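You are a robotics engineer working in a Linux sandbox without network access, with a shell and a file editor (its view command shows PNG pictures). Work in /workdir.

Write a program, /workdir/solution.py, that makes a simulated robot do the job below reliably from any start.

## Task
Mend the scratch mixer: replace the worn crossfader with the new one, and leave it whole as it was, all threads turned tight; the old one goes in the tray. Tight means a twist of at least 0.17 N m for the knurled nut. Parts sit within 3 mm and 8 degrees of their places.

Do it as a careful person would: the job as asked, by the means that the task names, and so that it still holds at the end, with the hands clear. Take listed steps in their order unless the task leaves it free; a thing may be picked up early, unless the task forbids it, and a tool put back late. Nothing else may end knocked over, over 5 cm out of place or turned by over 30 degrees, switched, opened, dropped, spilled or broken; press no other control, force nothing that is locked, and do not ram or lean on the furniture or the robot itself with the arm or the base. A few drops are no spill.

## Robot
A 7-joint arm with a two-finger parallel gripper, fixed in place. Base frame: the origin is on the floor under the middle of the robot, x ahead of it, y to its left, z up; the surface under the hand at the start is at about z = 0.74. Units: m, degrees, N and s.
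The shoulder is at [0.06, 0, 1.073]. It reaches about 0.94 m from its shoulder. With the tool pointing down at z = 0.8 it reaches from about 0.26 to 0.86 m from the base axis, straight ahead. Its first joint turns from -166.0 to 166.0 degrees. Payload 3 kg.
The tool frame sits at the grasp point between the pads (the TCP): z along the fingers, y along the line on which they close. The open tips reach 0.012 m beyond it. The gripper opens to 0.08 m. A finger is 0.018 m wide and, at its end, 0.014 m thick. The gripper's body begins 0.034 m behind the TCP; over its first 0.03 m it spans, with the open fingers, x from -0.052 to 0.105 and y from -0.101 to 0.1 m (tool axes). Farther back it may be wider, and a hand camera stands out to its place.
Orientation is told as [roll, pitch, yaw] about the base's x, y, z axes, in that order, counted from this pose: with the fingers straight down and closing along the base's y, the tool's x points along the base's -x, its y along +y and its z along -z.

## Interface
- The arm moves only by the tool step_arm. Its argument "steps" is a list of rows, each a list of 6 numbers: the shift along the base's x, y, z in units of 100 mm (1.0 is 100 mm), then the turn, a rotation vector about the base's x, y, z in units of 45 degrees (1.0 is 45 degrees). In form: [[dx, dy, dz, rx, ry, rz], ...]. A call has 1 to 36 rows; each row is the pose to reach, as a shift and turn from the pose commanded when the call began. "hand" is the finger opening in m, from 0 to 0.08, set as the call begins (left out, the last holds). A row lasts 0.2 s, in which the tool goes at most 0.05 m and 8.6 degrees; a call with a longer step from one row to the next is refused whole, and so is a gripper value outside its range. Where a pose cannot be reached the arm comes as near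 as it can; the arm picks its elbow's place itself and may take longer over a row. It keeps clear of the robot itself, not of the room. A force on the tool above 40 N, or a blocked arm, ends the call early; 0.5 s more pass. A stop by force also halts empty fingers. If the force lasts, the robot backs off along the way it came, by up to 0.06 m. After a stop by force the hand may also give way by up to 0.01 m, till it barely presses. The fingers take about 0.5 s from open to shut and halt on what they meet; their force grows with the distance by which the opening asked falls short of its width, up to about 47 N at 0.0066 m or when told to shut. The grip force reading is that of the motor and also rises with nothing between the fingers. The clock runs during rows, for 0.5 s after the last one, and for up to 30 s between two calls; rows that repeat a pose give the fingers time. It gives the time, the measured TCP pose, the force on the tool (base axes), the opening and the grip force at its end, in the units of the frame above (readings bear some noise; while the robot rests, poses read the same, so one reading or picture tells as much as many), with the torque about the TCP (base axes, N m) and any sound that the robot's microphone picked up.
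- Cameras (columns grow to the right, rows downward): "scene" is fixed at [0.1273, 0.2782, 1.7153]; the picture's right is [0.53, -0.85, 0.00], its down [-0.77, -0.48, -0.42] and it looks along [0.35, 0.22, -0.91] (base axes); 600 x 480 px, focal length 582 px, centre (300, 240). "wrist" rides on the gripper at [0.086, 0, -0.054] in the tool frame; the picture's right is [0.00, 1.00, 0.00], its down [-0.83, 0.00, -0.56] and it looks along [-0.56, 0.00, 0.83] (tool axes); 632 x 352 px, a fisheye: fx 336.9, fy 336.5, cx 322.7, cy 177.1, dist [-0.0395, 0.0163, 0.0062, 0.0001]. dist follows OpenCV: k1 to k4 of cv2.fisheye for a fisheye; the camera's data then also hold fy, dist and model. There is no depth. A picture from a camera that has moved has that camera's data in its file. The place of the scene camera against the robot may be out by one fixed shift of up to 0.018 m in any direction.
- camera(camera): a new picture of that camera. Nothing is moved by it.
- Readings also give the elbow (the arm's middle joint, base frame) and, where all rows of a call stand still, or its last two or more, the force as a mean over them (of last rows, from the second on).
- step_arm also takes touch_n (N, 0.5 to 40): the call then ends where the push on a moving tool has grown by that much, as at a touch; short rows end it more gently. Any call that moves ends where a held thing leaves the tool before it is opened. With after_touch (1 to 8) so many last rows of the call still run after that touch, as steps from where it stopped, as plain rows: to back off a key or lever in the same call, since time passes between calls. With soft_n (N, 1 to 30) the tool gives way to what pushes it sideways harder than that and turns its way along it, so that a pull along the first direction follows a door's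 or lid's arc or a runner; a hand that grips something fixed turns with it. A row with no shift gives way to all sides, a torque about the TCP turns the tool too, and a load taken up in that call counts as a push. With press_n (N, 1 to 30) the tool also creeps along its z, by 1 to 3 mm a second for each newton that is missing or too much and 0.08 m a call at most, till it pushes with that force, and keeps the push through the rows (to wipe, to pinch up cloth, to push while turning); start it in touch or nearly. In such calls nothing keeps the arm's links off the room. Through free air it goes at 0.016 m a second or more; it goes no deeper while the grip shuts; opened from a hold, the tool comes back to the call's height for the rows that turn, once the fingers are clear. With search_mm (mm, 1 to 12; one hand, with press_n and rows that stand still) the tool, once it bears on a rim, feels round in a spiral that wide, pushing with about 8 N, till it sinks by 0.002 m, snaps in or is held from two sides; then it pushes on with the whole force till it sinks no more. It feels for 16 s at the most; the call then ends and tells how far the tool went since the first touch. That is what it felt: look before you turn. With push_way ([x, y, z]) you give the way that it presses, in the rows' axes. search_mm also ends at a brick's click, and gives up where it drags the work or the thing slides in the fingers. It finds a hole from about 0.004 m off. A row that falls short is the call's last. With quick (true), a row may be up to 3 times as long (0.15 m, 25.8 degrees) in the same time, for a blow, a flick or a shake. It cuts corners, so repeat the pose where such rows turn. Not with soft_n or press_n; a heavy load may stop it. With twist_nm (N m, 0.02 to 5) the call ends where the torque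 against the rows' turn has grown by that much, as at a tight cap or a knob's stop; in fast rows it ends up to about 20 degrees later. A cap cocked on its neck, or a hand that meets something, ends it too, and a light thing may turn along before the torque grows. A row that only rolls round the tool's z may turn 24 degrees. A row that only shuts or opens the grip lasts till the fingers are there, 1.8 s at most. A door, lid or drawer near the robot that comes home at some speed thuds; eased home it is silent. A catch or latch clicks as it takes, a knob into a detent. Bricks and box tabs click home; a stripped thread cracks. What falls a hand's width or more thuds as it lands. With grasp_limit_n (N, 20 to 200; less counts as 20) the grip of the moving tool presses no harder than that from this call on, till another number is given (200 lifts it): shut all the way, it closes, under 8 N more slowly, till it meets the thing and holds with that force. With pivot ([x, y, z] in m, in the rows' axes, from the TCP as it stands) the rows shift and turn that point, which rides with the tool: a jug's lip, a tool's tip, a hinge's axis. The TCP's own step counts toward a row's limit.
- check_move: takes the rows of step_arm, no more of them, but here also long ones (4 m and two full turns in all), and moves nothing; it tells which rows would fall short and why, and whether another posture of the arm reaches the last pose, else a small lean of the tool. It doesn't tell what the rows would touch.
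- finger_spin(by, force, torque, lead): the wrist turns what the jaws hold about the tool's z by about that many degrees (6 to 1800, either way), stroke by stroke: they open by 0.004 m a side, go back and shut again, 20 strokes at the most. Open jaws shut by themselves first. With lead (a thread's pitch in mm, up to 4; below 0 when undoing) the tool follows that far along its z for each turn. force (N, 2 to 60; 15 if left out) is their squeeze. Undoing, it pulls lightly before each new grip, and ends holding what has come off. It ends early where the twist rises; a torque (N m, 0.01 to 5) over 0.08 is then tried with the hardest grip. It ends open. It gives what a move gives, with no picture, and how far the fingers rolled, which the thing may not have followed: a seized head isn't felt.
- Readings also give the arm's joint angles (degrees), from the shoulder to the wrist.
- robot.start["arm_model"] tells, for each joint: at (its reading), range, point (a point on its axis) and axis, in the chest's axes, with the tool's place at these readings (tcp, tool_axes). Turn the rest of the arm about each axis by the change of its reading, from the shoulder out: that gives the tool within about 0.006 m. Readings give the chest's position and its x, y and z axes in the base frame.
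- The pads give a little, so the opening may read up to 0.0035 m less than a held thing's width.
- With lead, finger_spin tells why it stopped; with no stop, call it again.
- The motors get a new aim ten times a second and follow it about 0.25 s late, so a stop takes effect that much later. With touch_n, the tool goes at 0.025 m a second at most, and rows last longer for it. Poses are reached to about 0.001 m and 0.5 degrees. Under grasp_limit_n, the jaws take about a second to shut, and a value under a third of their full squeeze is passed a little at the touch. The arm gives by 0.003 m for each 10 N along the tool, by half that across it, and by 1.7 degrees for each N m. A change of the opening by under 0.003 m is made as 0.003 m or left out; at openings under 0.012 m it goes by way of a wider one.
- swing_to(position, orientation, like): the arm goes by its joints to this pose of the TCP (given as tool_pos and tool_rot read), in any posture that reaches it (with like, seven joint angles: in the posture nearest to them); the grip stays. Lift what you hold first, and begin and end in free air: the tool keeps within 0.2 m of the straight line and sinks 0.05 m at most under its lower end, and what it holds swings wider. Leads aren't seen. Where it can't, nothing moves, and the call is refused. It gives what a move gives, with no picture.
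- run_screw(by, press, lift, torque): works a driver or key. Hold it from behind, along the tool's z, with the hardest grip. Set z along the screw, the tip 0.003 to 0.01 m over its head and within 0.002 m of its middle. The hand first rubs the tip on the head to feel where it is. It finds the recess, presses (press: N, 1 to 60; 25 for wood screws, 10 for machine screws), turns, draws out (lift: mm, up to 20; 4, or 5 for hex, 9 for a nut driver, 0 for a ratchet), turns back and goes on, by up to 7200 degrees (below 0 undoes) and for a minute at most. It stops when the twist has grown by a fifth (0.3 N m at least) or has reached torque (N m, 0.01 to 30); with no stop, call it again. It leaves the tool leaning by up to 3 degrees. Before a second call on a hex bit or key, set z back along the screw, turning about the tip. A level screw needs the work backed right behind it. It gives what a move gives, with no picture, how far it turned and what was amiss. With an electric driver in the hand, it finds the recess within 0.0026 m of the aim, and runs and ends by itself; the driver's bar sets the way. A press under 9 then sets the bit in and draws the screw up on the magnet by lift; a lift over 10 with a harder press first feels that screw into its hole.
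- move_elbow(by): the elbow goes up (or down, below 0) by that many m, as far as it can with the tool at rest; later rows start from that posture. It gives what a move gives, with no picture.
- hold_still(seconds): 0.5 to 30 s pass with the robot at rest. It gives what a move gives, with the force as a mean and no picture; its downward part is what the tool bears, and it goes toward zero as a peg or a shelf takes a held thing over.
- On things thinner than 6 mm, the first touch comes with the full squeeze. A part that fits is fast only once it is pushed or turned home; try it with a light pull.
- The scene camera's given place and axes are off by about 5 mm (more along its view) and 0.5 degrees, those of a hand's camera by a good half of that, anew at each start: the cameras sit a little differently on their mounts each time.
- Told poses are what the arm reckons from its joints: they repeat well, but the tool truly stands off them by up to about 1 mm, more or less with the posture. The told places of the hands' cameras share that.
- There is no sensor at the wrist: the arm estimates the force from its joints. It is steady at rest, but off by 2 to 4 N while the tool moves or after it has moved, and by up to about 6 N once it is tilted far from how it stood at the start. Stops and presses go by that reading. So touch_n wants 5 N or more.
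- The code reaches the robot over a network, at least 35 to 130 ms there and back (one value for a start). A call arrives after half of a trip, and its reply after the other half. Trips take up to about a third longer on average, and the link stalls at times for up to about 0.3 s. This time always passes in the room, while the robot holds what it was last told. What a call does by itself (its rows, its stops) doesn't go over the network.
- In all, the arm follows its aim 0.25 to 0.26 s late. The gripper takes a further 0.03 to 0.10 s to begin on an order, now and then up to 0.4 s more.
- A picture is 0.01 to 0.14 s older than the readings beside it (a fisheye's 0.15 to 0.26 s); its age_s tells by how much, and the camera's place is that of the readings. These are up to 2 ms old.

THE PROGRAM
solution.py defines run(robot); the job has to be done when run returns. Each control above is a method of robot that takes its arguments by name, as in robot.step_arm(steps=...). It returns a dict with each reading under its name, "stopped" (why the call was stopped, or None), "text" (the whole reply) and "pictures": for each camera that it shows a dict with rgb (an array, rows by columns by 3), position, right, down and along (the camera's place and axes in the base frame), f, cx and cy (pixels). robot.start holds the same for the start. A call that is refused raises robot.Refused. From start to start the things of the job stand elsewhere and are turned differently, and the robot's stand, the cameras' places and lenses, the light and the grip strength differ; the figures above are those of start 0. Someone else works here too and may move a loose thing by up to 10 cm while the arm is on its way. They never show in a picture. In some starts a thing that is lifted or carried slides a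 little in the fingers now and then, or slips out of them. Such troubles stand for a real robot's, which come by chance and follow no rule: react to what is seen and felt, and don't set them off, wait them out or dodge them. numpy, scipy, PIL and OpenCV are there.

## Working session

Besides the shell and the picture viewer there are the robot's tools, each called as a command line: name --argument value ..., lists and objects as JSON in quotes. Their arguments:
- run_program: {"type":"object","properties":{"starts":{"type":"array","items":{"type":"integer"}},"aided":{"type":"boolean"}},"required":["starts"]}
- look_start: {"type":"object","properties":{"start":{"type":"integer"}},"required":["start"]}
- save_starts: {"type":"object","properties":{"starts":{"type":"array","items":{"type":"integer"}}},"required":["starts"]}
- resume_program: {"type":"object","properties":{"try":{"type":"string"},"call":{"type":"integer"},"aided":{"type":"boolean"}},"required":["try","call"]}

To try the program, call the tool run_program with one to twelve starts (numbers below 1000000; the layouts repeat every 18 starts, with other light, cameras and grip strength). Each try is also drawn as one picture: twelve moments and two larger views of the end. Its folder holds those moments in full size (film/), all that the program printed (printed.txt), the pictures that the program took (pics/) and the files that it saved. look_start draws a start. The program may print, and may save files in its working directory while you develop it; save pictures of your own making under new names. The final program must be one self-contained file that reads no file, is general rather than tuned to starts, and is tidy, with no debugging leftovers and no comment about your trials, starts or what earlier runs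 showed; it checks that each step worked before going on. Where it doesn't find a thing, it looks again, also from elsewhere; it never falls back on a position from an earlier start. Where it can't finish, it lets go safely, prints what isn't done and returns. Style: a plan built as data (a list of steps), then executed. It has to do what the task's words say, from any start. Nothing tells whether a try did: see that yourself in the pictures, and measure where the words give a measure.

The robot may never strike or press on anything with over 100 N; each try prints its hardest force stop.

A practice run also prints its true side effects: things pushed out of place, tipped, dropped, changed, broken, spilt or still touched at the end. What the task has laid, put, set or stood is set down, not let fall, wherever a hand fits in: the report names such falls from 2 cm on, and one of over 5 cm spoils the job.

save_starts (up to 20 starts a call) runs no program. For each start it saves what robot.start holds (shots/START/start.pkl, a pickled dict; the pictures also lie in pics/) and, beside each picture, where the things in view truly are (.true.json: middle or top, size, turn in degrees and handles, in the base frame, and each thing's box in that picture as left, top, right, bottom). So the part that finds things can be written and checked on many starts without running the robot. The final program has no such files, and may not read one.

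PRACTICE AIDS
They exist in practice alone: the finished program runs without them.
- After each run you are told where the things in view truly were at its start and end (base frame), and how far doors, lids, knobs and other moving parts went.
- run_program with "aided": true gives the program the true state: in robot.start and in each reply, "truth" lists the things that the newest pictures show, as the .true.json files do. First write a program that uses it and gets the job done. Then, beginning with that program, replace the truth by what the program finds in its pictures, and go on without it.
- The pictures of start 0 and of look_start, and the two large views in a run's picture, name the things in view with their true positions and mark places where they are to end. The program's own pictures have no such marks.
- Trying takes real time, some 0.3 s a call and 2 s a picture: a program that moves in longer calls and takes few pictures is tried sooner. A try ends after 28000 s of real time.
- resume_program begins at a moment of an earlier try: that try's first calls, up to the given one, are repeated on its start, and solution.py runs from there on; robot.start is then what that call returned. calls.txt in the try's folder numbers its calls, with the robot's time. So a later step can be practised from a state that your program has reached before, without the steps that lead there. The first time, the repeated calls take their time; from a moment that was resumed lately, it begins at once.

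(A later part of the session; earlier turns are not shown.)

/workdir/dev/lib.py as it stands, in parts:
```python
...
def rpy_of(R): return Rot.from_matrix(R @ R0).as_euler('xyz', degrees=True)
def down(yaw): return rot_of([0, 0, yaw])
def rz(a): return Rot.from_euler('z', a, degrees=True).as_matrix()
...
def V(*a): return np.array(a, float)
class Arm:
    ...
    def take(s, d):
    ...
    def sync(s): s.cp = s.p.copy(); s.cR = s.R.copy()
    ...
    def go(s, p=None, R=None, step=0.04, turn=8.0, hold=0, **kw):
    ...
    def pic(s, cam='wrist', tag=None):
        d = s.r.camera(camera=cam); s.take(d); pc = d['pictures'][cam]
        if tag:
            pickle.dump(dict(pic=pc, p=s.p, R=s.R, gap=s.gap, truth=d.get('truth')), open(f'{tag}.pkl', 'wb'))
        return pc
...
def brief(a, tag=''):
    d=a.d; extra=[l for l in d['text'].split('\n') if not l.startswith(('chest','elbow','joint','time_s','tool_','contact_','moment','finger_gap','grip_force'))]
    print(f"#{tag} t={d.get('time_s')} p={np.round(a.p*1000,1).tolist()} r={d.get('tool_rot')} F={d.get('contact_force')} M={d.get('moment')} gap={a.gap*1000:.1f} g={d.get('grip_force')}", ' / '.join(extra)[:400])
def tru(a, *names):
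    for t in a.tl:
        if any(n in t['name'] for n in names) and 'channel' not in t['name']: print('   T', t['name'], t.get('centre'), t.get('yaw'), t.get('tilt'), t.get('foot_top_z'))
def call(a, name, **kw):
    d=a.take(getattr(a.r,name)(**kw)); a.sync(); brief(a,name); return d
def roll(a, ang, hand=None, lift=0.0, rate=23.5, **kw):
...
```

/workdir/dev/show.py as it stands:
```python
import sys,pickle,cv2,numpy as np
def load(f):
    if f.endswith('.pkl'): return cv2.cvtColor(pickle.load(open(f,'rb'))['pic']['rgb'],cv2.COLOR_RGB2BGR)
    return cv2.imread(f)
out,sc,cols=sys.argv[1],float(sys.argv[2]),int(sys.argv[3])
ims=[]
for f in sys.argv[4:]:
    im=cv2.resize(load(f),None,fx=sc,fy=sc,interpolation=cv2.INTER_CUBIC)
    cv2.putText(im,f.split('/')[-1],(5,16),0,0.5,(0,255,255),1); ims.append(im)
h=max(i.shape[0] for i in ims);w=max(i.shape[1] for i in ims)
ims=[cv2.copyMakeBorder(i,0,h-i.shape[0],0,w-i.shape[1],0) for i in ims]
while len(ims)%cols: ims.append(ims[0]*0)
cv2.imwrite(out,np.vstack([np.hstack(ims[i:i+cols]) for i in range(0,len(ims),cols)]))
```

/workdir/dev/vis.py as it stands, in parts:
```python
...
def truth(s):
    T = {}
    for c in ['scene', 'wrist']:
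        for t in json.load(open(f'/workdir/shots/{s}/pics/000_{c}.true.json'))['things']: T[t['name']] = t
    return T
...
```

```bash
cd /workdir/runs/008*; cat printed.txt | cut -c1-170 | head -30; python3 ../../dev/show.py ../../pics/a.png 0.75 4 tr1.pkl so0.pkl so1.pkl n[0-9].pkl n1[0-2].pkl
```

```text
#tray t=369.0 p=[471.0, 618.0, 767.7] r=[-0.1, 0.1, 80.2] F=[0.9, 0.3, 1.0] M=[0.0, 0.05, -0.05] gap=21.3 g=47.1 stopped in row 4: the force on the tool changed by as muc
   T worn crossfader [0.472, 0.619, 0.764] -100.0 0 [0.744, 0.784]
#thick t=383.9 p=[657.2, 231.0, 767.3] r=[0.2, 0.0, 12.7] F=[0.1, 1.7, 0.4] M=[0.03, -0.07, -0.03] gap=13.3 g=28.0 mean force: [0.21, 1.7, 0.37]
   T new crossfader [0.658, 0.227, 0.781] 13.0 90 [0.769, 0.792]
#set t=390.9 p=[700.2, 120.8, 767.4] r=[-0.1, -0.1, -170.3] F=[0.4, 1.1, 0.4] M=[-0.22, 0.09, -0.12] gap=13.3 g=28.0 stopped in row 5: the force on the tool changed by as
   T new crossfader [0.7, 0.123, 0.751] -170.0 90 [0.74, 0.762]
None
#tilted t=398.9 p=[700.6, 123.7, 758.8] r=[0.1, 51.8, 100.0] F=[1.2, 1.7, -0.2] M=[-0.09, 0.26, -0.11] gap=80.1 g=0.2 the forearm leant on something, up to 13 N
#ends t=399.9 p=[700.6, 123.7, 758.8] r=[0.2, 51.9, 100.1] F=[1.5, 1.3, 0.8] M=[-0.07, 0.3, -0.22] gap=73.5 g=38.6 mean force: [0.97, 1.92, 1.35] / the forearm leant on s
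   T new crossfader [0.7, 0.123, 0.799] -170.0 90 [0.788, 0.81]
# t=405.7 p=[362.4, 123.5, 805.8] r=[-0.2, -37.8, 110.4] F=[-0.4, 1.3, 0.3] M=[-0.14, -0.2, 0.08] gap=73.5 g=39.1 
   T new crossfader [0.36, 0.13, 0.806] -160.0 0 [0.786, 0.826]
None
#on nut t=408.4 p=[361.9, 123.5, 764.9] r=[-0.1, -37.8, 110.4] F=[0.3, 1.6, 0.3] M=[0.01, -0.13, 0.12] gap=73.5 g=39.1 stopped in row 7: the force on the tool changed by 
   T new crossfader [0.359, 0.13, 0.765] -160.0 0 [0.745, 0.785]
   T new crossfader [0.359, 0.132, 0.765] -160.0 0 [0.745, 0.785]
   T knurled nut [0.429, 0.098, 0.748] 90.0 0 [0.74, 0.755]
   T knurled nut [0.36, 0.131, 0.748] 120.0 0 [0.74, 0.755]
#width t=416.1 p=[359.1, 132.2, 768.7] r=[0.2, -0.2, 20.1] F=[0.1, 0.9, 1.0] M=[0.02, -0.06, 0.05] gap=21.3 g=46.5 mean force: [0.1, 0.98, 1.14]
   T new crossfader [0.359, 0.132, 0.805] -160.0 0 [0.785, 0.825]
   T knurled nut [0.429, 0.098, 0.748] 90.0 0 [0.74, 0.755]
   T knurled nut [0.36, 0.132, 0.748] 120.0 0 [0.74, 0.755]
   T scratch mixer [0.442, 0.405, 0.781] -100.0 0 [0.74, 0.823]
   T new crossfader [0.367, 0.418, 0.836] -101.0 0 [0.816, 0.856]
```

View /workdir/pics/a.png

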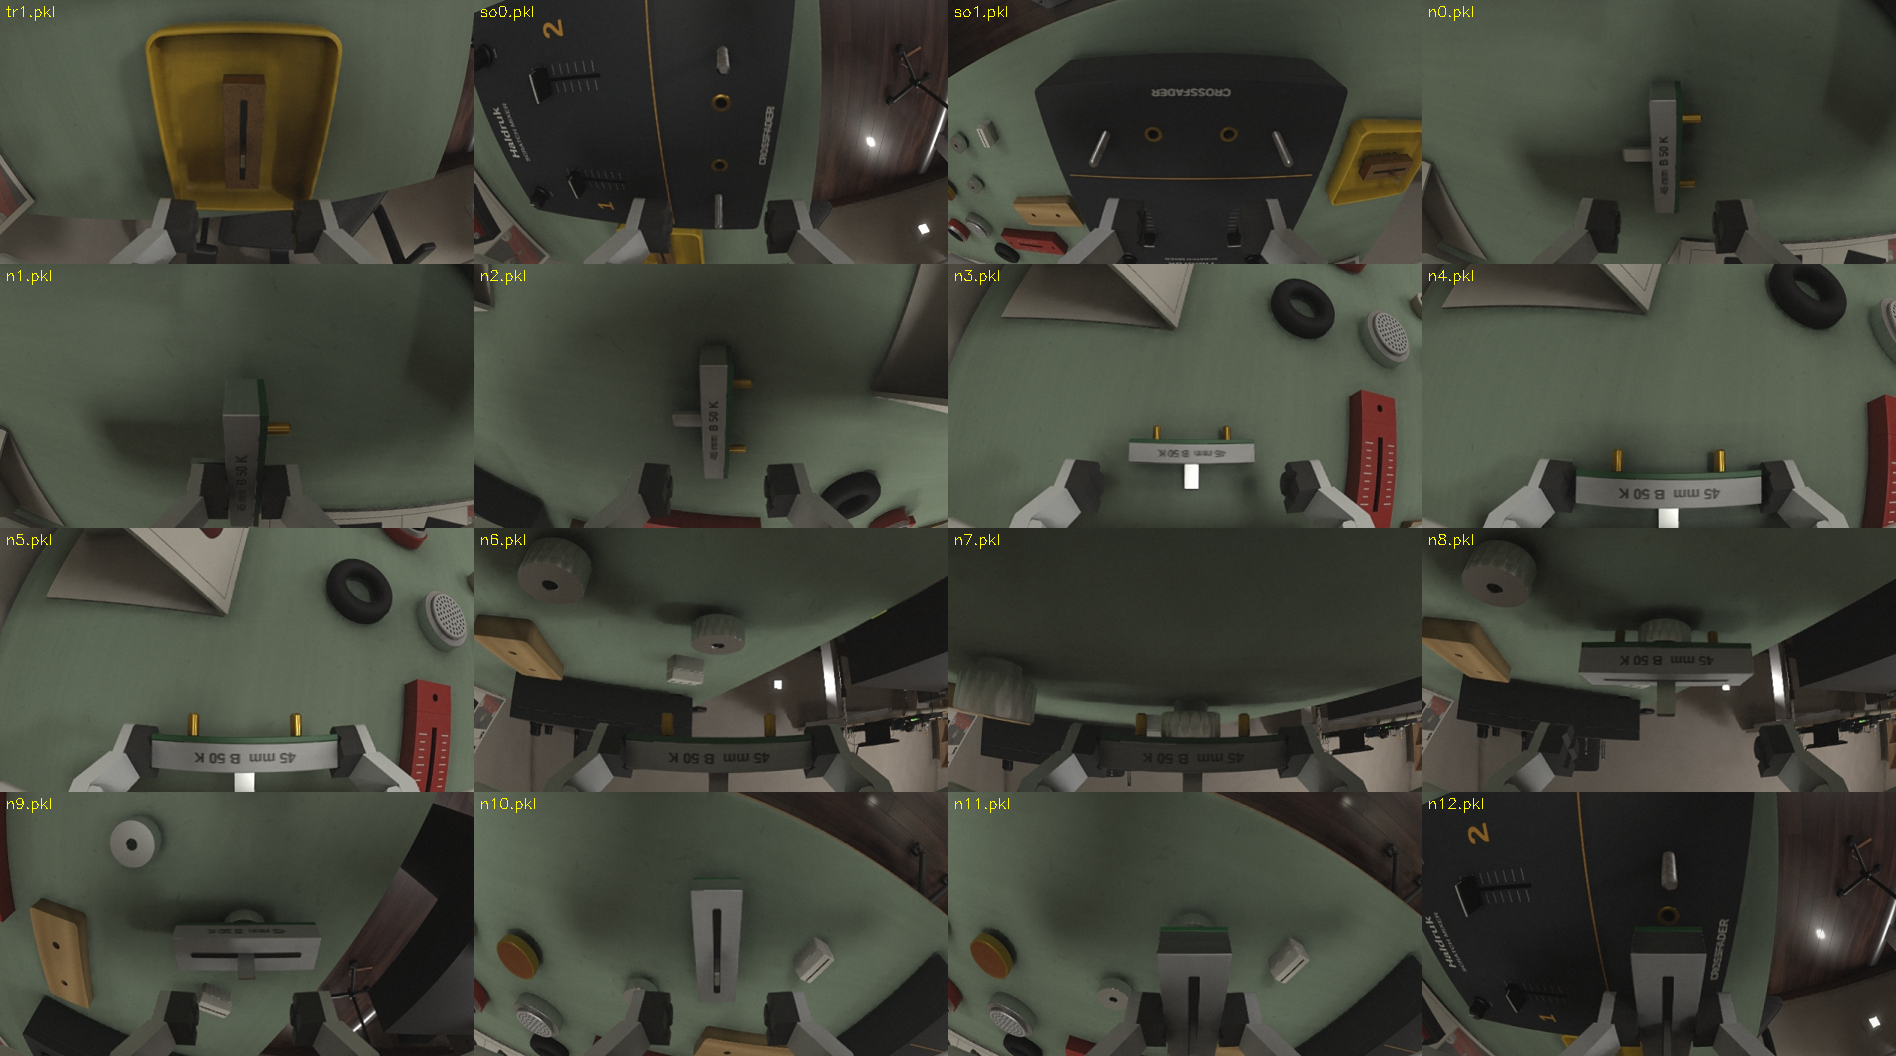

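```bash
cd /workdir; tail -1 runs/008*/calls.txt; cat > dev/e8.py <<'EOF'
def H(a): return V(np.cos(np.radians(a)),np.sin(np.radians(a)),0)
Z=V(0,0,1)
def probe(a,P,ztop,zend,offs,tag,yaw):
    for o in offs:
        p=P+(H(yaw)*o[0]+H(yaw+90)*o[1])/1000
        a.go(V(p[0],p[1],ztop),down(yaw),step=0.02); a.go(V(p[0],p[1],zend),step=0.004,touch_n=7)
        print(tag,o,'dxy',np.round((a.p-P)[:2]*1000,1),'z',round(a.p[2]*1000,1),a.F,bool(a.d['stopped']),[l for l in a.d['text'].split('\n') if 'heard' in l])
        if o is not offs[-1]: a.go(V(a.cp[0],a.cp[1],ztop),step=0.02)
def run(robot):
    a = Arm(robot)
    P=V(0.3663,0.418,0)
    probe(a,P,0.823,0.812,[(0,1.2),(0,-1.2),(1.2,0),(-1.2,0),(0,2.2),(0,0)],'fader',80.2)
    for k in range(5):
        a.go(a.cp-0.002*Z,hold=1); brief(a,'push')
    a.go(hand=0.04); a.go(P+0.86*Z,hold=1); a.pic(tag='f1'); tru(a,'new')
    a.go(P+0.86*Z,down(-10),hold=1,**Q); a.pic(tag='f2')
    C=V(0.56,0.12,0); a.go(P+0.88*Z); a.go(C+0.88*Z,down(90),hand=0.06,**Q); a.go(C+0.80*Z,hold=1); a.pic(tag='c0'); a.go(C+0.755*Z,step=0.02,hold=1); a.go(hand=0,grasp_limit_n=35)
    a.go(C+0.88*Z); a.go(P+0.88*Z,down(80),**Q); a.go(P+0.85*Z,hold=1); a.pic(tag='c1'); tru(a,'cover')
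    probe(a,P,0.843,0.830,[(0,1.2),(0,-1.2),(1.2,0),(-1.2,0),(0,2.2),(0,0)],'cover',80.2)
    a.go(P+0.805*Z,step=0.004,touch_n=7); brief(a,'cover')
    a.go(hand=0.06); a.go(P+0.86*Z,hold=1); a.pic(tag='c2'); tru(a,'cover')
    N=V(0.4295,0.0985,0); a.go(P+0.88*Z); a.go(N+0.88*Z,down(30),hand=0.04,**Q); a.go(N+0.754*Z,hold=1); a.go(hand=0,grasp_limit_n=30)
    S=P+0.051*H(80.2); a.go(N+0.88*Z); a.go(S+0.88*Z,down(80),**Q); a.go(S+0.855*Z,hold=1); a.pic(tag='nu0'); tru(a,'nut')
    probe(a,S,0.840,0.828,[(0,1.2),(0,-1.2),(1.2,0),(-1.2,0),(0,2.2),(0,0)],'nut',80.2)
    a.pic(tag='nu1'); tru(a,'nut'); print(a.d['text'])
EOF
cat dev/lib.py dev/e8.py > solution.py
```

```text
176 420.9 s camera
```

resume_program --try "008_start0" --call 176 --aided true

```text
start 0: the program ran to its end; ended at 504 s after 84 calls; force stops 0; side effects: fader nut0 is still touched; picture: runs/009_start0/film.png
truly, at the start (base frame, m): scratch mixer middle [0.443, 0.406, 0.781], turned -101.0 degrees; fader cover middle [0.369, 0.42, 0.804], turned -101.0 degrees; fader cap middle [0.369, 0.42, 0.824], turned -101.0 degrees; new crossfader middle [0.658, 0.228, 0.751], turned 13.0 degrees; knurled nut middle [0.378, 0.47, 0.82], turned -101.0 degrees; knurled nut middle [0.359, 0.37, 0.82], turned -101.0 degrees; worn crossfader middle [0.369, 0.42, 0.805], turned -101.0 degrees; scrap tray top [0.471, 0.618, 0.744], turned -100.0 degrees; speaker driver middle [0.435, -0.01, 0.748], turned -90.0 degrees; grille cap middle [0.53, -0.01, 0.75], turned -90.0 degrees; spare part holder middle [0.485, 0.21, 0.747], turned -90.0 degrees; felt ring middle [0.435, -0.09, 0.749], turned -90.0 degrees; scratch mixer channel two gain knob middle [0.512, 0.328,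 0.803], turned to 0.0 degrees (shut -140.0, open 140.0); scratch mixer channel two fader middle [0.465, 0.361, 0.801], slid to 0.036 (shut 0.0, open 0.045); ear pad middle [0.625, -0.015, 0.749], turned -90.0 degrees; ear cup middle [0.555, -0.141, 0.753], turned -90.0 degrees
truly, at the end (base frame, m): scratch mixer middle [0.441, 0.404, 0.781], turned -100.0 degrees; fader cover middle [0.366, 0.417, 0.807], turned -100.0 degrees; fader cap middle [0.359, 0.2, 0.749], turned -101.0 degrees; new crossfader middle [0.366, 0.417, 0.809], turned -100.0 degrees; knurled nut middle [0.375, 0.469, 0.829], turned 140.0 degrees; knurled nut middle [0.36, 0.132, 0.748], turned 120.0 degrees; worn crossfader middle [0.472, 0.619, 0.764], turned -100.0 degrees; scratch mixer channel one fader middle [0.477, 0.439, 0.801], slid to 0.036 (shut 0.0, open 0.045); scratch mixer channel two fader middle [0.463, 0.36, 0.801], slid to 0.036 (shut 0.0, open 0.045); scratch mixer channel one gain knob middle [0.533, 0.453, 0.803], turned to 0.0 degrees (shut -140.0, open 140.0); tray middle [0.472, 0.619, 0.752], turned -100.0 degrees
truly, parts that move: scratch mixer channel two gain knob turns from -140 (shut) to 140 (open) degrees: 0 at the start, 0 to 0 on the way, 0 at the end; scratch mixer channel two fader slides from 0 (shut) to 45 (open) mm: 36 at the start, 36 to 36 on the way, 36 at the end; scratch mixer channel one fader slides from 0 (shut) to 45 (open) mm: 36 at the start, 36 to 36 on the way, 36 at the end; scratch mixer channel one gain knob turns from -140 (shut) to 140 (open) degrees: 0 at the start, 0 to 0 on the way, 0 at the end
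fader (0, 1.2) dxy [-1.8 -0.1] z 818.7 [-0.1  1.6  0.8] True []
fader (0, -1.2) dxy [0.2 0.7] z 818.2 [-2.5  1.9 -1.2] True []
fader (1.2, 0) dxy [0.5 0.5] z 818.2 [-1.   2.1 -1.3] True []
fader (-1.2, 0) dxy [ 1.5 -1. ] z 818.5 [-0.2  1.2  0.2] True []
fader (0, 2.2) dxy [-2.5  0.2] z 818.4 [0.3 1.3 1. ] True []
fader (0, 0) dxy [0.5 1.2] z 817.2 [ 0.2  2.  -0.1] True []
#push t=437.4 p=[366.6, 418.7, 817.1] r=[0.1, -0.2, 79.9] F=[0.9, 5.2, 4.4] M=[-0.17, 0.21, -0.11] gap=21.3 g=46.9 
#push t=438.4 p=[366.6, 419.3, 815.8] r=[0.1, -0.3, 79.9] F=[0.1, 4.2, 6.4] M=[-0.01, 0.21, -0.17] gap=21.3 g=47.1 
#push t=439.3 p=[366.7, 419.4, 814.0] r=[0.1, -0.3, 79.9] F=[-0.7, 4.1, 8.4] M=[0.05, 0.01, -0.14] gap=21.3 g=46.4 
#push t=440.3 p=[366.8, 419.1, 813.5] r=[0.1, -0.3, 79.9] F=[-1.2, 3.4, 11.0] M=[0.05, 0.0, -0.1] gap=21.3 g=46.8 
#push t=441.2 p=[366.7, 419.0, 812.5] r=[0.1, -0.3, 79.9] F=[-2.1, 2.1, 14.9] M=[0.05, 0.03, -0.11] gap=21.3 g=47.7 
   T new crossfader [0.367, 0.418, 0.809] -100.0 0 [0.789, 0.829]
   T fader cover [0.366, 0.418, 0.844] -100.0 1 [0.834, 0.854]
cover (0, 1.2) dxy [-0.7 -1. ] z 829.7 [3.8 0.7 0.3] False []
cover (0, -1.2) dxy [ 0.1 -1. ] z 829.4 [ 0.6  1.9 -0.9] False []
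cover (1.2, 0) dxy [-0.1 -0.5] z 829.4 [0.8 1.3 0.1] False []
cover (-1.2, 0) dxy [-0.3 -1.5] z 829.8 [2.4 3.9 1.7] False []
cover (0, 2.2) dxy [-1.4 -0.6] z 836.6 [ 3.6 -0.7 -1.7] True []
cover (0, 0) dxy [-0.7 -0.4] z 830.2 [ 2.3  0.4 -0.5] False []
#cover t=475.4 p=[365.7, 417.3, 812.6] r=[0.1, -0.1, 79.9] F=[0.8, 1.2, -1.0] M=[-0.24, -0.08, -0.05] gap=39.5 g=28.2 stopped in row 7: the force on the tool changed by as much as was asked; the commanded pose now lies on the row's line, as far along as the tool got
   T fader cover [0.366, 0.419, 0.807] -100.0 1 [0.797, 0.817]
   T knurled nut [0.375, 0.469, 0.849] 140.0 0 [0.841, 0.856]
   T knurled nut [0.36, 0.132, 0.748] 120.0 0 [0.74, 0.755]
nut (0, 1.2) dxy [-1.1  1. ] z 836.3 [1.  1.6 0.3] True []
nut (0, -1.2) dxy [ 0.4 -0.2] z 831.9 [0.1 1.3 0.2] True []
nut (1.2, 0) dxy [0.4 0.9] z 837.4 [0.3 0.8 0.4] True []
nut (-1.2, 0) dxy [-0.3 -0.9] z 835.3 [1.  0.2 0.2] True []
nut (0, 2.2) dxy [-1.8 -0.4] z 835.9 [0.7 0.8 0.5] True []
nut (0, 0) dxy [-0.9  0.3] z 835.9 [-0.9 -0.1  0.4] True []
   T knurled nut [0.375, 0.469, 0.829] 140.0 0 [0.822, 0.837]
   T knurled nut [0.36, 0.132, 0.748] 120.0 0 [0.74, 0.755]
taken
```

```bash
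cd /workdir; cat > dev/e9.py <<'EOF'
def H(a): return V(np.cos(np.radians(a)),np.sin(np.radians(a)),0)
Z=V(0,0,1)
def still(a,n,**kw):
    d=a.take(a.r.step_arm(steps=[[0.]*6]*n,**kw)); a.sync(); return d
def run(robot):
    a = Arm(robot)
    P=V(0.3663,0.418,0)
    a.go(P+V(0.0012,0.0006,0.821),down(80.2),hold=1)
    still(a,5,press_n=25,search_mm=3); brief(a,'search')
    still(a,5,press_n=28); brief(a,'press')
    a.go(a.cp+0.008*Z,step=0.002,touch_n=5); brief(a,'pull'); a.go(V(*a.p[:2],0.806),step=0.002,touch_n=28); brief(a,'push')
    a.go(hand=0.04); a.go(P+0.86*Z,hold=1); a.pic(tag='f1'); tru(a,'new','mixer')
    a.go(P+0.86*Z,down(-10),hold=1,**Q); a.pic(tag='f2')
    C=V(0.56,0.12,0); a.go(P+0.88*Z); a.go(C+0.88*Z,down(90),hand=0.06,**Q); a.go(C+0.755*Z,hold=1); a.go(hand=0,grasp_limit_n=35)
    a.go(C+0.88*Z); a.go(P+0.88*Z,down(80),**Q); a.go(P+0.842*Z,hold=1)
    a.go(P+0.805*Z,step=0.004,touch_n=7); brief(a,'cover')
    a.go(hand=0.06); a.go(P+0.86*Z,hold=1); a.pic(tag='c2'); tru(a,'cover')
    N=V(0.4295,0.0985,0); a.go(P+0.88*Z); a.go(N+0.88*Z,down(30),hand=0.04,**Q); a.go(N+0.754*Z,hold=1); a.go(hand=0,grasp_limit_n=30)
    S=P+0.051*H(80.2); a.go(N+0.88*Z); a.go(S+0.88*Z,down(80),**Q); roll(a,120); a.go(S+V(-0.001,0.001,0.839),hold=1)
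    still(a,5,press_n=6,search_mm=3); brief(a,'search'); print(a.d['joint angles'])
    a.go(R=down(200))
    for k in range(11):
        roll(a,-250,hand=0.020,lift=-0.0006,grasp_limit_n=200,twist_nm=0.3); brief(a,f'turn{k}')
        if a.d['stopped']: break
        roll(a,250,hand=0.032)
    a.pic(tag='nu1'); tru(a,'nut','mixer'); print(a.d['text'])
EOF
cat dev/lib.py dev/e9.py > solution.py
```

```text
(no output)
```

resume_program --try "008_start0" --call 176 --aided true

```text
start 0: the program ran to its end; ended at 521 s after 47 calls; force stops 0; side effects: fader nut0 is still touched; picture: runs/010_start0/film.png
truly, at the start (base frame, m): scratch mixer middle [0.443, 0.406, 0.781], turned -101.0 degrees; fader cover middle [0.369, 0.42, 0.804], turned -101.0 degrees; fader cap middle [0.369, 0.42, 0.824], turned -101.0 degrees; new crossfader middle [0.658, 0.228, 0.751], turned 13.0 degrees; knurled nut middle [0.378, 0.47, 0.82], turned -101.0 degrees; knurled nut middle [0.359, 0.37, 0.82], turned -101.0 degrees; worn crossfader middle [0.369, 0.42, 0.805], turned -101.0 degrees; scrap tray top [0.471, 0.618, 0.744], turned -100.0 degrees; speaker driver middle [0.435, -0.01, 0.748], turned -90.0 degrees; grille cap middle [0.53, -0.01, 0.75], turned -90.0 degrees; spare part holder middle [0.485, 0.21, 0.747], turned -90.0 degrees; felt ring middle [0.435, -0.09, 0.749], turned -90.0 degrees; scratch mixer channel two gain knob middle [0.512, 0.328, 0.803], turned to 0.0 degrees (shut -140.0, open 140.0); scratch mixer channel two fader middle [0.465, 0.361, 0.801], slid to 0.036 (shut 0.0, open 0.045); ear pad middle [0.625, -0.015, 0.749], turned -90.0 degrees; ear cup middle [0.555, -0.141, 0.753], turned -90.0 degrees
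truly, at the end (base frame, m): scratch mixer middle [0.441, 0.405, 0.781], turned -100.0 degrees; fader cover middle [0.367, 0.419, 0.804], turned -100.0 degrees; fader cap middle [0.359, 0.2, 0.749], turned -101.0 degrees; new crossfader middle [0.367, 0.419, 0.805], turned -100.0 degrees; knurled nut middle [0.376, 0.469, 0.821], turned -97.0 degrees; knurled nut middle [0.36, 0.132, 0.748], turned 120.0 degrees; worn crossfader middle [0.472, 0.619, 0.764], turned -100.0 degrees; scrap tray top [0.472, 0.619, 0.744], turned -100.0 degrees; scratch mixer channel one fader middle [0.478, 0.439, 0.801], slid to 0.036 (shut 0.0, open 0.045); scratch mixer channel two fader middle [0.463, 0.36, 0.801], slid to 0.036 (shut 0.0, open 0.045); scratch mixer channel one gain knob middle [0.534, 0.453, 0.803], turned to 0.0 degrees (shut -140.0, open 140.0); tray middle [0.472, 0.619, 0.752], turned -100.0 degrees
truly, parts that move: scratch mixer channel two gain knob turns from -140 (shut) to 140 (open) degrees: 0 at the start, 0 to 0 on the way, 0 at the end; scratch mixer channel two fader slides from 0 (shut) to 45 (open) mm: 36 at the start, 36 to 36 on the way, 36 at the end; scratch mixer channel one fader slides from 0 (shut) to 45 (open) mm: 36 at the start, 36 to 36 on the way, 36 at the end; scratch mixer channel one gain knob turns from -140 (shut) to 140 (open) degrees: 0 at the start, 0 to 0 on the way, 0 at the end
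 gap=21.3 g=46.6 mean force: [-4.08, -6.03, 23.59]
#pull t=428.9 p=[366.8, 419.8, 808.7] r=[0.0, 0.1, 79.8] F=[-1.1, -1.3, 6.9] M=[-0.06, 0.17, -0.06] gap=21.3 g=46.9 
#push t=430.9 p=[366.9, 419.8, 808.8] r=[0.1, 0.1, 79.8] F=[0.8, 1.0, 1.3] M=[-0.07, 0.16, -0.11] gap=21.3 g=46.6 stopped in row 6: the force on the tool changed by as much as was asked; the commanded pose now lies on the row's line, as far along as the tool got
   T scratch mixer [0.442, 0.405, 0.781] -100.0 0 [0.74, 0.823]
   T new crossfader [0.367, 0.419, 0.805] -100.0 0 [0.785, 0.825]
#cover t=450.5 p=[366.3, 418.2, 809.2] r=[0.0, 0.1, 80.0] F=[-0.1, 1.8, 0.3] M=[0.04, -0.21, 0.0] gap=39.5 g=28.9 stopped in row 10: the force on the tool changed by as much as was asked; the commanded pose now lies on the row's line, as far along as the tool got
   T fader cover [0.367, 0.419, 0.804] -100.0 0 [0.795, 0.813]
#search t=470.1 p=[375.3, 469.2, 831.2] r=[0.3, 0.0, -160.0] F=[0.8, 1.1, 0.1] M=[-0.06, -0.12, -0.15] gap=23.8 g=28.0 mean force: [1.51, 1.0, 4.97] / the tool went since the first touch: [0.0009, 0.0001, -0.0041] / stopped in row 5: it sank and bears again, or is held from two sides; the commanded pose is now the measured one
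[9.2, 36.3, 46.4, 121.2, -42.2, 40.2, -115.8]
#turn0 t=475.2 p=[375.4, 468.6, 830.7] r=[0.0, 0.0, -49.5] F=[-0.1, 2.5, -0.6] M=[-0.33, -0.1, -0.18] gap=23.8 g=28.1 
#turn1 t=481.5 p=[375.2, 469.1, 829.5] r=[0.0, -0.1, -50.3] F=[-0.5, 1.6, 0.0] M=[0.06, -0.12, 0.08] gap=24.1 g=27.6 
#turn2 t=489.3 p=[375.2, 469.3, 829.4] r=[-0.1, -0.1, -50.0] F=[0.1, 2.1, -0.9] M=[-0.28, -0.05, -0.17] gap=24.1 g=27.6 
#turn3 t=495.9 p=[375.0, 469.3, 828.7] r=[0.0, 0.0, -50.2] F=[0.9, 0.2, -0.8] M=[0.05, 0.18, -0.04] gap=23.8 g=27.8 
#turn4 t=503.2 p=[375.5, 469.0, 828.2] r=[0.0, 0.0, -50.3] F=[-1.2, 1.0, 0.6] M=[-0.08, -0.14, -0.01] gap=24.1 g=27.4 
#turn5 t=509.6 p=[375.2, 469.4, 827.8] r=[0.0, -0.1, -50.2] F=[0.5, 1.0, 0.6] M=[0.18, -0.12, 0.09] gap=24.1 g=28.1 
#turn6 t=515.9 p=[375.2, 469.3, 827.0] r=[0.1, 0.2, -50.2] F=[-0.5, 3.8, 0.6] M=[-0.26, 0.05, 0.03] gap=23.8 g=27.6 
#turn7 t=520.9 p=[375.6, 469.0, 827.0] r=[-0.1, 0.1, 152.0] F=[-0.1, 1.5, 0.1] M=[-0.14, -0.02, -0.05] gap=24.1 g=27.6 stopped in row 5: the torque grew by the amount asked; the commanded pose is now the measured one
   T scratch mixer [0.441, 0.405, 0.781] -100.0 0 [0.74, 0.823]
   T knurled nut [0.376, 0.469, 0.821] -97.0 0 [0.814, 0.829]
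   T knurled nut [0.36, 0.132, 0.748] 120.0 0 [0.74, 0.755]
taken
```

```bash
cd /workdir/runs/010*; head -n 8 printed.txt | cut -c1-470; tail -1 calls.txt
```

```text
#search t=425.8 p=[366.8, 419.7, 808.8] r=[0.1, 0.1, 79.8] F=[0.9, 1.4, 0.0] M=[-0.06, 0.19, 0.0] gap=21.3 g=46.9 mean force: [-1.34, 0.26, 10.26] / the tool went since the first touch: [0.0001, 0.0006, -0.0082] / heard: snap / stopped in row 5: it sank and bears again, or is held from two sides; the commanded pose is now the measured one
#press t=427.4 p=[366.8, 419.8, 808.7] r=[0.0, 0.1, 79.8] F=[-4.4, -6.5, 25.4] M=[-0.06, 0.28, -0.08] gap=21.3 g=46.6 mean force: [-4.08, -6.03, 23.59]
#pull t=428.9 p=[366.8, 419.8, 808.7] r=[0.0, 0.1, 79.8] F=[-1.1, -1.3, 6.9] M=[-0.06, 0.17, -0.06] gap=21.3 g=46.9 
#push t=430.9 p=[366.9, 419.8, 808.8] r=[0.1, 0.1, 79.8] F=[0.8, 1.0, 1.3] M=[-0.07, 0.16, -0.11] gap=21.3 g=46.6 stopped in row 6: the force on the tool changed by as much as was asked; the commanded pose now lies on the row's line, as far along as the tool got
   T scratch mixer [0.442, 0.405, 0.781] -100.0 0 [0.74, 0.823]
   T new crossfader [0.367, 0.419, 0.805] -100.0 0 [0.785, 0.825]
#cover t=450.5 p=[366.3, 418.2, 809.2] r=[0.0, 0.1, 80.0] F=[-0.1, 1.8, 0.3] M=[0.04, -0.21, 0.0] gap=39.5 g=28.9 stopped in row 10: the force on the tool changed by as much as was asked; the commanded pose now lies on the row's line, as far along as the tool got
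   T fader cover [0.367, 0.419, 0.804] -100.0 0 [0.795, 0.813]
223 521.0 s camera
```

```bash
cd /workdir; cat > dev/e10.py <<'EOF'
Z=V(0,0,1)
def nut(a):
    a.pic(); t=max([t for t in a.tl if 'nut' in t['name']],key=lambda t:t['centre'][2]); print('    nut',t['centre'],t['yaw'],'mixer',a.truth['scratch mixer']['yaw'])
def run(robot):
    a = Arm(robot)
    roll(a,48,hand=0.032); roll(a,-250,hand=0.020,lift=-0.0006); brief(a); roll(a,250,hand=0.032); nut(a)
    d=call(a,'finger_spin',by=400,force=25,torque=0.25,lead=0.8); print(d['text']); nut(a)
    roll(a,200-(rpy_of(a.cR)[2]%360)-60)
    a.go(hand=0.0,hold=2); brief(a,'grip')
    for k in range(14):
        a.go(R=rz(-2 if k<8 else -5)@a.cR,hold=3); print(k,'cmd',round(rpy_of(a.cR)[2],1),a.d['tool_rot'][2],a.d['moment'],a.d['contact_force'],a.d.get('heard'),a.d['stopped'])
        if k%3==1: nut(a)
    a.go(hand=0.032,hold=2); brief(a,'open'); nut(a)
    a.go(a.cp+0.04*Z)
    rng=np.random.default_rng(0)
    for k in range(5):
        T=V(0.375,0.45,0.87)+rng.uniform(-.02,.02,3); a.go(T); e=[np.round((a.p-T)*1000,1).tolist()]
        for j in range(3):
            a.go(a.cp+T-a.p); e.append(np.round((a.p-T)*1000,1).tolist())
        print(e)
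EOF
cat dev/lib.py dev/e10.py > solution.py
```

```text
(no output)
```

resume_program --try "010_start0" --call 223 --aided true

```text
start 0: the program ran to its end; ended at 583 s after 50 calls; force stops 0; side effects: none; picture: runs/011_start0/film.png
truly, at the start (base frame, m): scratch mixer middle [0.443, 0.406, 0.781], turned -101.0 degrees; fader cover middle [0.369, 0.42, 0.804], turned -101.0 degrees; fader cap middle [0.369, 0.42, 0.824], turned -101.0 degrees; new crossfader middle [0.658, 0.228, 0.751], turned 13.0 degrees; knurled nut middle [0.378, 0.47, 0.82], turned -101.0 degrees; knurled nut middle [0.359, 0.37, 0.82], turned -101.0 degrees; worn crossfader middle [0.369, 0.42, 0.805], turned -101.0 degrees; scrap tray top [0.471, 0.618, 0.744], turned -100.0 degrees; speaker driver middle [0.435, -0.01, 0.748], turned -90.0 degrees; grille cap middle [0.53, -0.01, 0.75], turned -90.0 degrees; spare part holder middle [0.485, 0.21, 0.747], turned -90.0 degrees; felt ring middle [0.435, -0.09, 0.749], turned -90.0 degrees; scratch mixer channel two gain knob middle [0.512, 0.328, 0.803], turned to 0.0 degrees (shut -140.0, open 140.0); scratch mixer channel two fader middle [0.465, 0.361, 0.801], slid to 0.036 (shut 0.0, open 0.045); ear pad middle [0.625, -0.015, 0.749], turned -90.0 degrees; ear cup middle [0.555, -0.141, 0.753], turned -90.0 degrees
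truly, at the end (base frame, m): scratch mixer middle [0.441, 0.405, 0.781], turned -100.0 degrees; fader cover middle [0.366, 0.419, 0.804], turned -100.0 degrees; new crossfader middle [0.367, 0.418, 0.805], turned -100.0 degrees; knurled nut middle [0.376, 0.469, 0.82], turned -151.0 degrees; knurled nut middle [0.36, 0.132, 0.748], turned 120.0 degrees; worn crossfader middle [0.472, 0.619, 0.764], turned -100.0 degrees; scrap tray top [0.472, 0.619, 0.744], turned -100.0 degrees; scratch mixer channel one fader middle [0.477, 0.439, 0.801], slid to 0.036 (shut 0.0, open 0.045); scratch mixer channel two fader middle [0.463, 0.36, 0.801], slid to 0.036 (shut 0.0, open 0.045); scratch mixer channel one gain knob middle [0.533, 0.453, 0.803], turned to 0.0 degrees (shut -140.0, open 140.0); scratch mixer channel two gain knob middle [0.511, 0.327, 0.803], turned to 0.0 degrees (shut -140.0, open 140.0); tray middle [0.472, 0.619, 0.752], turned -100.0 degrees; spare part holder middle [0.485, 0.21, 0.747], turned -90.0 degrees
truly, parts that move: scratch mixer channel two gain knob turns from -140 (shut) to 140 (open) degrees: 0 at the start, 0 to 0 on the way, 0 at the end; scratch mixer channel two fader slides from 0 (shut) to 45 (open) mm: 36 at the start, 36 to 36 on the way, 36 at the end; scratch mixer channel one fader slides from 0 (shut) to 45 (open) mm: 36 at the start, 36 to 36 on the way, 36 at the end; scratch mixer channel one gain knob turns from -140 (shut) to 140 (open) degrees: 0 at the start, 0 to 0 on the way, 0 at the end
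olled: 136.0 / strokes: 3 / stopped: the twist at the wrist rose to the torque asked for
time_s: 544.5
tool_pos: [0.3755, 0.469, 0.8259]
tool_rot: [0.0, 0.2, 109.2]
contact_force: [0.2, 1.4, -1.3]
mean force: [0.3, 1.3, -1.25]
moment: [-0.11, -0.13, -0.32]
finger_gap: 0.0378
grip_force: 0.0
joint angles: [26.1, 29.6, 29.0, 122.7, -25.8, 33.7, -35.4]
elbow: [0.239, 0.1319, 1.3121]
chest position: [0.0001, 0.0, 1.0731]
chest axes: [[1.0, 0.0, 0.0], [0.0, 1.0, 0.0], [0.0, 0.0, 1.0]]
fingers rolled: 136.0
strokes: 3
stopped: the twist at the wrist rose to the torque asked for
    nut [0.376, 0.469, 0.82] -129.0 mixer -100.0
#grip t=546.9 p=[375.0, 469.0, 825.9] r=[0.0, 0.3, 139.7] F=[2.8, 0.8, 1.2] M=[-0.25, 0.24, 0.04] gap=23.4 g=47.1 mean force: [2.05, 1.92, 0.37]
0 cmd 138.0 138.0 [-0.06, 0.05, 0.16] [1.0, -1.0, 1.1] None None
1 cmd 136.0 136.2 [0.04, 0.04, 0.07] [1.5, 0.7, 0.0] None None
    nut [0.376, 0.468, 0.82] -132.0 mixer -100.0
2 cmd 134.0 134.2 [-0.17, 0.17, 0.07] [1.8, 0.0, 1.1] None None
3 cmd 132.0 132.2 [0.26, -0.02, 0.09] [0.4, 0.2, 0.8] None None
4 cmd 130.0 130.3 [0.12, -0.03, 0.33] [0.7, -0.3, 0.6] None None
    nut [0.376, 0.469, 0.82] -138.0 mixer -100.0
5 cmd 128.0 128.3 [0.01, 0.04, 0.18] [0.7, 0.2, 0.9] None None
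6 cmd 126.0 126.4 [-0.07, -0.26, 0.17] [-0.4, 1.6, 0.7] None None
7 cmd 124.0 124.3 [-0.23, 0.09, 0.06] [0.9, 2.5, -0.2] None None
    nut [0.376, 0.469, 0.82] -143.0 mixer -100.0
8 cmd 119.0 119.5 [0.19, -0.27, 0.2] [0.9, 2.2, -0.6] None None
9 cmd 114.0 114.3 [0.07, 0.17, 0.17] [-0.1, 0.1, 0.7] None None
10 cmd 109.0 109.3 [0.01, 0.01, 0.23] [-0.4, -0.2, -0.3] None None
    nut [0.376, 0.469, 0.82] -150.0 mixer -100.0
11 cmd 104.0 104.2 [-0.01, -0.22, 0.13] [-0.5, 1.0, -0.4] None None
12 cmd 99.0 99.0 [0.0, -0.25, -0.01] [-0.1, -0.6, 0.9] None None
13 cmd 94.0 93.7 [-0.04, 0.03, -0.31] [1.2, 1.8, 0.8] None None
    nut [0.376, 0.469, 0.82] -151.0 mixer -100.0
#open t=567.1 p=[375.0, 469.3, 825.6] r=[0.0, 0.2, 93.7] F=[0.4, 1.3, 0.8] M=[0.05, -0.15, -0.13] gap=31.8 g=0.1 mean force: [0.48, 1.18, 0.77]
    nut [0.376, 0.469, 0.82] -151.0 mixer -100.0
[[-0.1, 0.5, -0.0], [0.4, -0.4, -0.2], [-1.2, -0.1, 0.1], [0.8, -0.3, -0.1]]
[[-0.6, -0.1, 0.1], [0.4, 0.5, -0.2], [-0.5, 0.4, -0.0], [-0.1, -0.6, -0.1]]
[[0.1, -0.1, 0.2], [-0.3, 0.4, -0.0], [0.3, -0.6, -0.2], [-0.3, 0.4, -0.0]]
[[-0.3, 0.2, -0.1], [0.1, 0.2, -0.4], [-0.1, 0.3, -0.1], [0.2, -0.1, 0.2]]
[[-0.9, -0.2, -0.2], [0.4, 0.6, -0.2], [0.9, -0.3, -0.2], [-0.6, 0.1, -0.4]]
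```

```bash
cd /workdir/runs/011*; head -n 8 printed.txt | cut -c1-470; tail -1 calls.txt
```

```text
# t=525.9 p=[375.2, 469.2, 826.3] r=[0.0, -0.2, -50.3] F=[-0.4, 0.8, -0.5] M=[0.25, -0.06, -0.04] gap=23.8 g=27.3 
    nut [0.376, 0.469, 0.821] 12.0 mixer -100.0
#finger_spin t=544.5 p=[375.5, 469.0, 825.9] r=[0.0, 0.2, 109.2] F=[0.2, 1.4, -1.3] M=[-0.11, -0.13, -0.32] gap=37.8 g=0.0 mean force: [0.3, 1.3, -1.25] / fingers rolled: 136.0 / strokes: 3 / stopped: the twist at the wrist rose to the torque asked for
time_s: 544.5
tool_pos: [0.3755, 0.469, 0.8259]
tool_rot: [0.0, 0.2, 109.2]
contact_force: [0.2, 1.4, -1.3]
mean force: [0.3, 1.3, -1.25]
273 583.3 s step_arm
```

```bash
cd /workdir; cat > dev/e11.py <<'EOF'
Z=V(0,0,1)
def H(a): return V(np.cos(np.radians(a)),np.sin(np.radians(a)),0)
def still(a,n,**kw):
    d=a.take(a.r.step_arm(steps=[[0.]*6]*n,**kw)); a.sync(); return d
def probe(a,P,ztop,zend,offs,tag,yaw):
    for o in offs:
        p=P+(H(yaw)*o[0]+H(yaw+90)*o[1])/1000
        a.go(V(p[0],p[1],ztop),down(yaw),step=0.02); a.go(V(p[0],p[1],zend),step=0.004,touch_n=7)
        print(tag,o,'dxy',np.round((a.p-P)[:2]*1000,1),'z',round(a.p[2]*1000,1),a.F,bool(a.d['stopped']),a.d.get('heard'))
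        if o is not offs[-1]: a.go(V(a.cp[0],a.cp[1],ztop),step=0.02)
def run(robot):
    a = Arm(robot)
    S=V(0.3755,0.469,0); a.go(S+0.86*Z,down(150)); a.go(S+0.8265*Z,hold=1)
    for hand in (0.032,0.0):
        a.go(R=down(150),hand=0.032); a.go(hand=hand,hold=1); M=[];E=[]
        for k in range(10):
            a.go(R=rz(-3)@a.cR); M.append(a.d['moment'][2]); E.append(round(a.d['tool_rot'][2]-rpy_of(a.cR)[2],2))
        print(hand,M,np.mean(M),E,np.mean(E))
        print([a.take(robot.hold_still(seconds=0.5))['moment'][2] for k in range(4)])
    a.go(hand=0.036); a.go(S+0.88*Z); a.pic(); tru(a,'nut')
    C=V(0.359,0.2,0); a.go(C+0.88*Z,down(-11),**Q); a.go(C+0.754*Z,hold=1); a.go(hand=0,grasp_limit_n=30); a.go(C+0.88*Z)
    P=V(0.3663,0.4185,0); a.go(P+0.88*Z,down(-10),**Q); a.go(P+0.85*Z,hold=1); a.pic(tag='k0'); tru(a,'cap')
    probe(a,P,0.843,0.826,[(0,1.2),(0,-1.2),(1.2,0),(-1.2,0),(0,2.2),(0,0)],'cap',-10)
    a.go(P+V(0.0015,0.0015,0.842),hold=1); still(a,5,press_n=15,search_mm=3); brief(a,'search')
    a.go(hand=0.036); a.go(a.cp+0.04*Z,hold=1); a.pic(tag='k1'); tru(a,'cap')
EOF
cat dev/lib.py dev/e11.py > solution.py
```

```text
(no output)
```

resume_program --try "011_start0" --call 273 --aided true

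```text
start 0: the program ran to its end; ended at 650 s after 66 calls; force stops 0; side effects: none; picture: runs/012_start0/film.png
truly, at the start (base frame, m): scratch mixer middle [0.443, 0.406, 0.781], turned -101.0 degrees; fader cover middle [0.369, 0.42, 0.804], turned -101.0 degrees; fader cap middle [0.369, 0.42, 0.824], turned -101.0 degrees; new crossfader middle [0.658, 0.228, 0.751], turned 13.0 degrees; knurled nut middle [0.378, 0.47, 0.82], turned -101.0 degrees; knurled nut middle [0.359, 0.37, 0.82], turned -101.0 degrees; worn crossfader middle [0.369, 0.42, 0.805], turned -101.0 degrees; scrap tray top [0.471, 0.618, 0.744], turned -100.0 degrees; speaker driver middle [0.435, -0.01, 0.748], turned -90.0 degrees; grille cap middle [0.53, -0.01, 0.75], turned -90.0 degrees; spare part holder middle [0.485, 0.21, 0.747], turned -90.0 degrees; felt ring middle [0.435, -0.09, 0.749], turned -90.0 degrees; scratch mixer channel two gain knob middle [0.512, 0.328, 0.803], turned to 0.0 degrees (shut -140.0, open 140.0); scratch mixer channel two fader middle [0.465, 0.361, 0.801], slid to 0.036 (shut 0.0, open 0.045); ear pad middle [0.625, -0.015, 0.749], turned -90.0 degrees; ear cup middle [0.555, -0.141, 0.753], turned -90.0 degrees
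truly, at the end (base frame, m): scratch mixer middle [0.441, 0.405, 0.781], turned -100.0 degrees; fader cover middle [0.366, 0.419, 0.804], turned -100.0 degrees; fader cap middle [0.367, 0.418, 0.824], turned -100.0 degrees; new crossfader middle [0.367, 0.418, 0.805], turned -100.0 degrees; knurled nut middle [0.376, 0.468, 0.82], turned -152.0 degrees; knurled nut middle [0.36, 0.132, 0.748], turned 120.0 degrees; worn crossfader middle [0.472, 0.619, 0.764], turned -100.0 degrees; scrap tray top [0.472, 0.619, 0.744], turned -100.0 degrees; scratch mixer channel one fader middle [0.477, 0.439, 0.801], slid to 0.036 (shut 0.0, open 0.045); scratch mixer channel two fader middle [0.463, 0.36, 0.801], slid to 0.036 (shut 0.0, open 0.045); scratch mixer channel one gain knob middle [0.533, 0.453, 0.803], turned to -0.0 degrees (shut -140.0, open 140.0); scratch mixer channel two gain knob middle [0.511, 0.327, 0.803], turned to -0.0 degrees (shut -140.0, open 140.0); tray middle [0.472, 0.619, 0.752], turned -100.0 degrees; spare part holder middle [0.485, 0.21, 0.747], turned -90.0 degrees; speaker driver middle [0.435, -0.01, 0.748], turned -90.0 degrees
truly, parts that move: scratch mixer channel two gain knob turns from -140 (shut) to 140 (open) degrees: 0 at the start, 0 to 0 on the way, -0 at the end; scratch mixer channel two fader slides from 0 (shut) to 45 (open) mm: 36 at the start, 36 to 36 on the way, 36 at the end; scratch mixer channel one fader slides from 0 (shut) to 45 (open) mm: 36 at the start, 36 to 36 on the way, 36 at the end; scratch mixer channel one gain knob turns from -140 (shut) to 140 (open) degrees: 0 at the start, 0 to 0 on the way, -0 at the end
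0.032 [0.04, -0.17, 0.1, 0.05, -0.07, 0.15, -0.15, -0.03, -0.36, -0.05] -0.048999999999999995 [np.float64(-0.0), np.float64(0.3), np.float64(0.4), np.float64(0.2), np.float64(0.3), np.float64(0.4), np.float64(0.2), np.float64(0.0), np.float64(0.3), np.float64(0.1)] 0.22000000000000003
[-0.04, -0.05, -0.05, -0.05]
0.0 [0.31, 0.63, 0.29, 0.31, 0.14, 0.12, 0.24, 0.06, 0.11, 0.14] 0.23500000000000001 [np.float64(0.8), np.float64(0.9), np.float64(0.7), np.float64(0.6), np.float64(0.6), np.float64(0.5), np.float64(0.4), np.float64(0.2), np.float64(0.0), np.float64(0.3)] 0.5
[-0.02, -0.04, -0.08, -0.02]
   T knurled nut [0.376, 0.468, 0.82] -152.0 0 [0.813, 0.828]
   T knurled nut [0.36, 0.132, 0.748] 120.0 0 [0.74, 0.755]
   T fader cap [0.367, 0.418, 0.845] -100.0 0 [0.836, 0.853]
cap (0, 1.2) dxy [0.4 0.7] z 837.7 [0.  1.4 0.6] True None
cap (0, -1.2) dxy [-0.1  0.1] z 829.2 [-0.4  1.8  2.5] True None
cap (1.2, 0) dxy [ 1.2 -1.1] z 838.8 [-0.6  0.5  2.3] True None
cap (-1.2, 0) dxy [-0.6 -0.1] z 829.3 [0.2 1.1 1. ] True None
cap (0, 2.2) dxy [0.1 2. ] z 839.1 [1.2 1.5 0.4] True None
cap (0, 0) dxy [-0.6  0.5] z 829.1 [0.3 1.4 0.8] True None
#search t=648.3 p=[366.4, 418.6, 829.2] r=[0.2, 0.1, -10.3] F=[0.1, 0.1, 1.4] M=[0.01, 0.09, -0.03] gap=14.7 g=27.0 mean force: [-1.65, -1.48, 7.42] / the tool went since the first touch: [-0.0015, -0.0013, -0.0098] / stopped in row 5: it sank and bears again, or is held from two sides; the commanded pose is now the measured one
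   T fader cap [0.367, 0.418, 0.824] -100.0 0 [0.815, 0.832]
```

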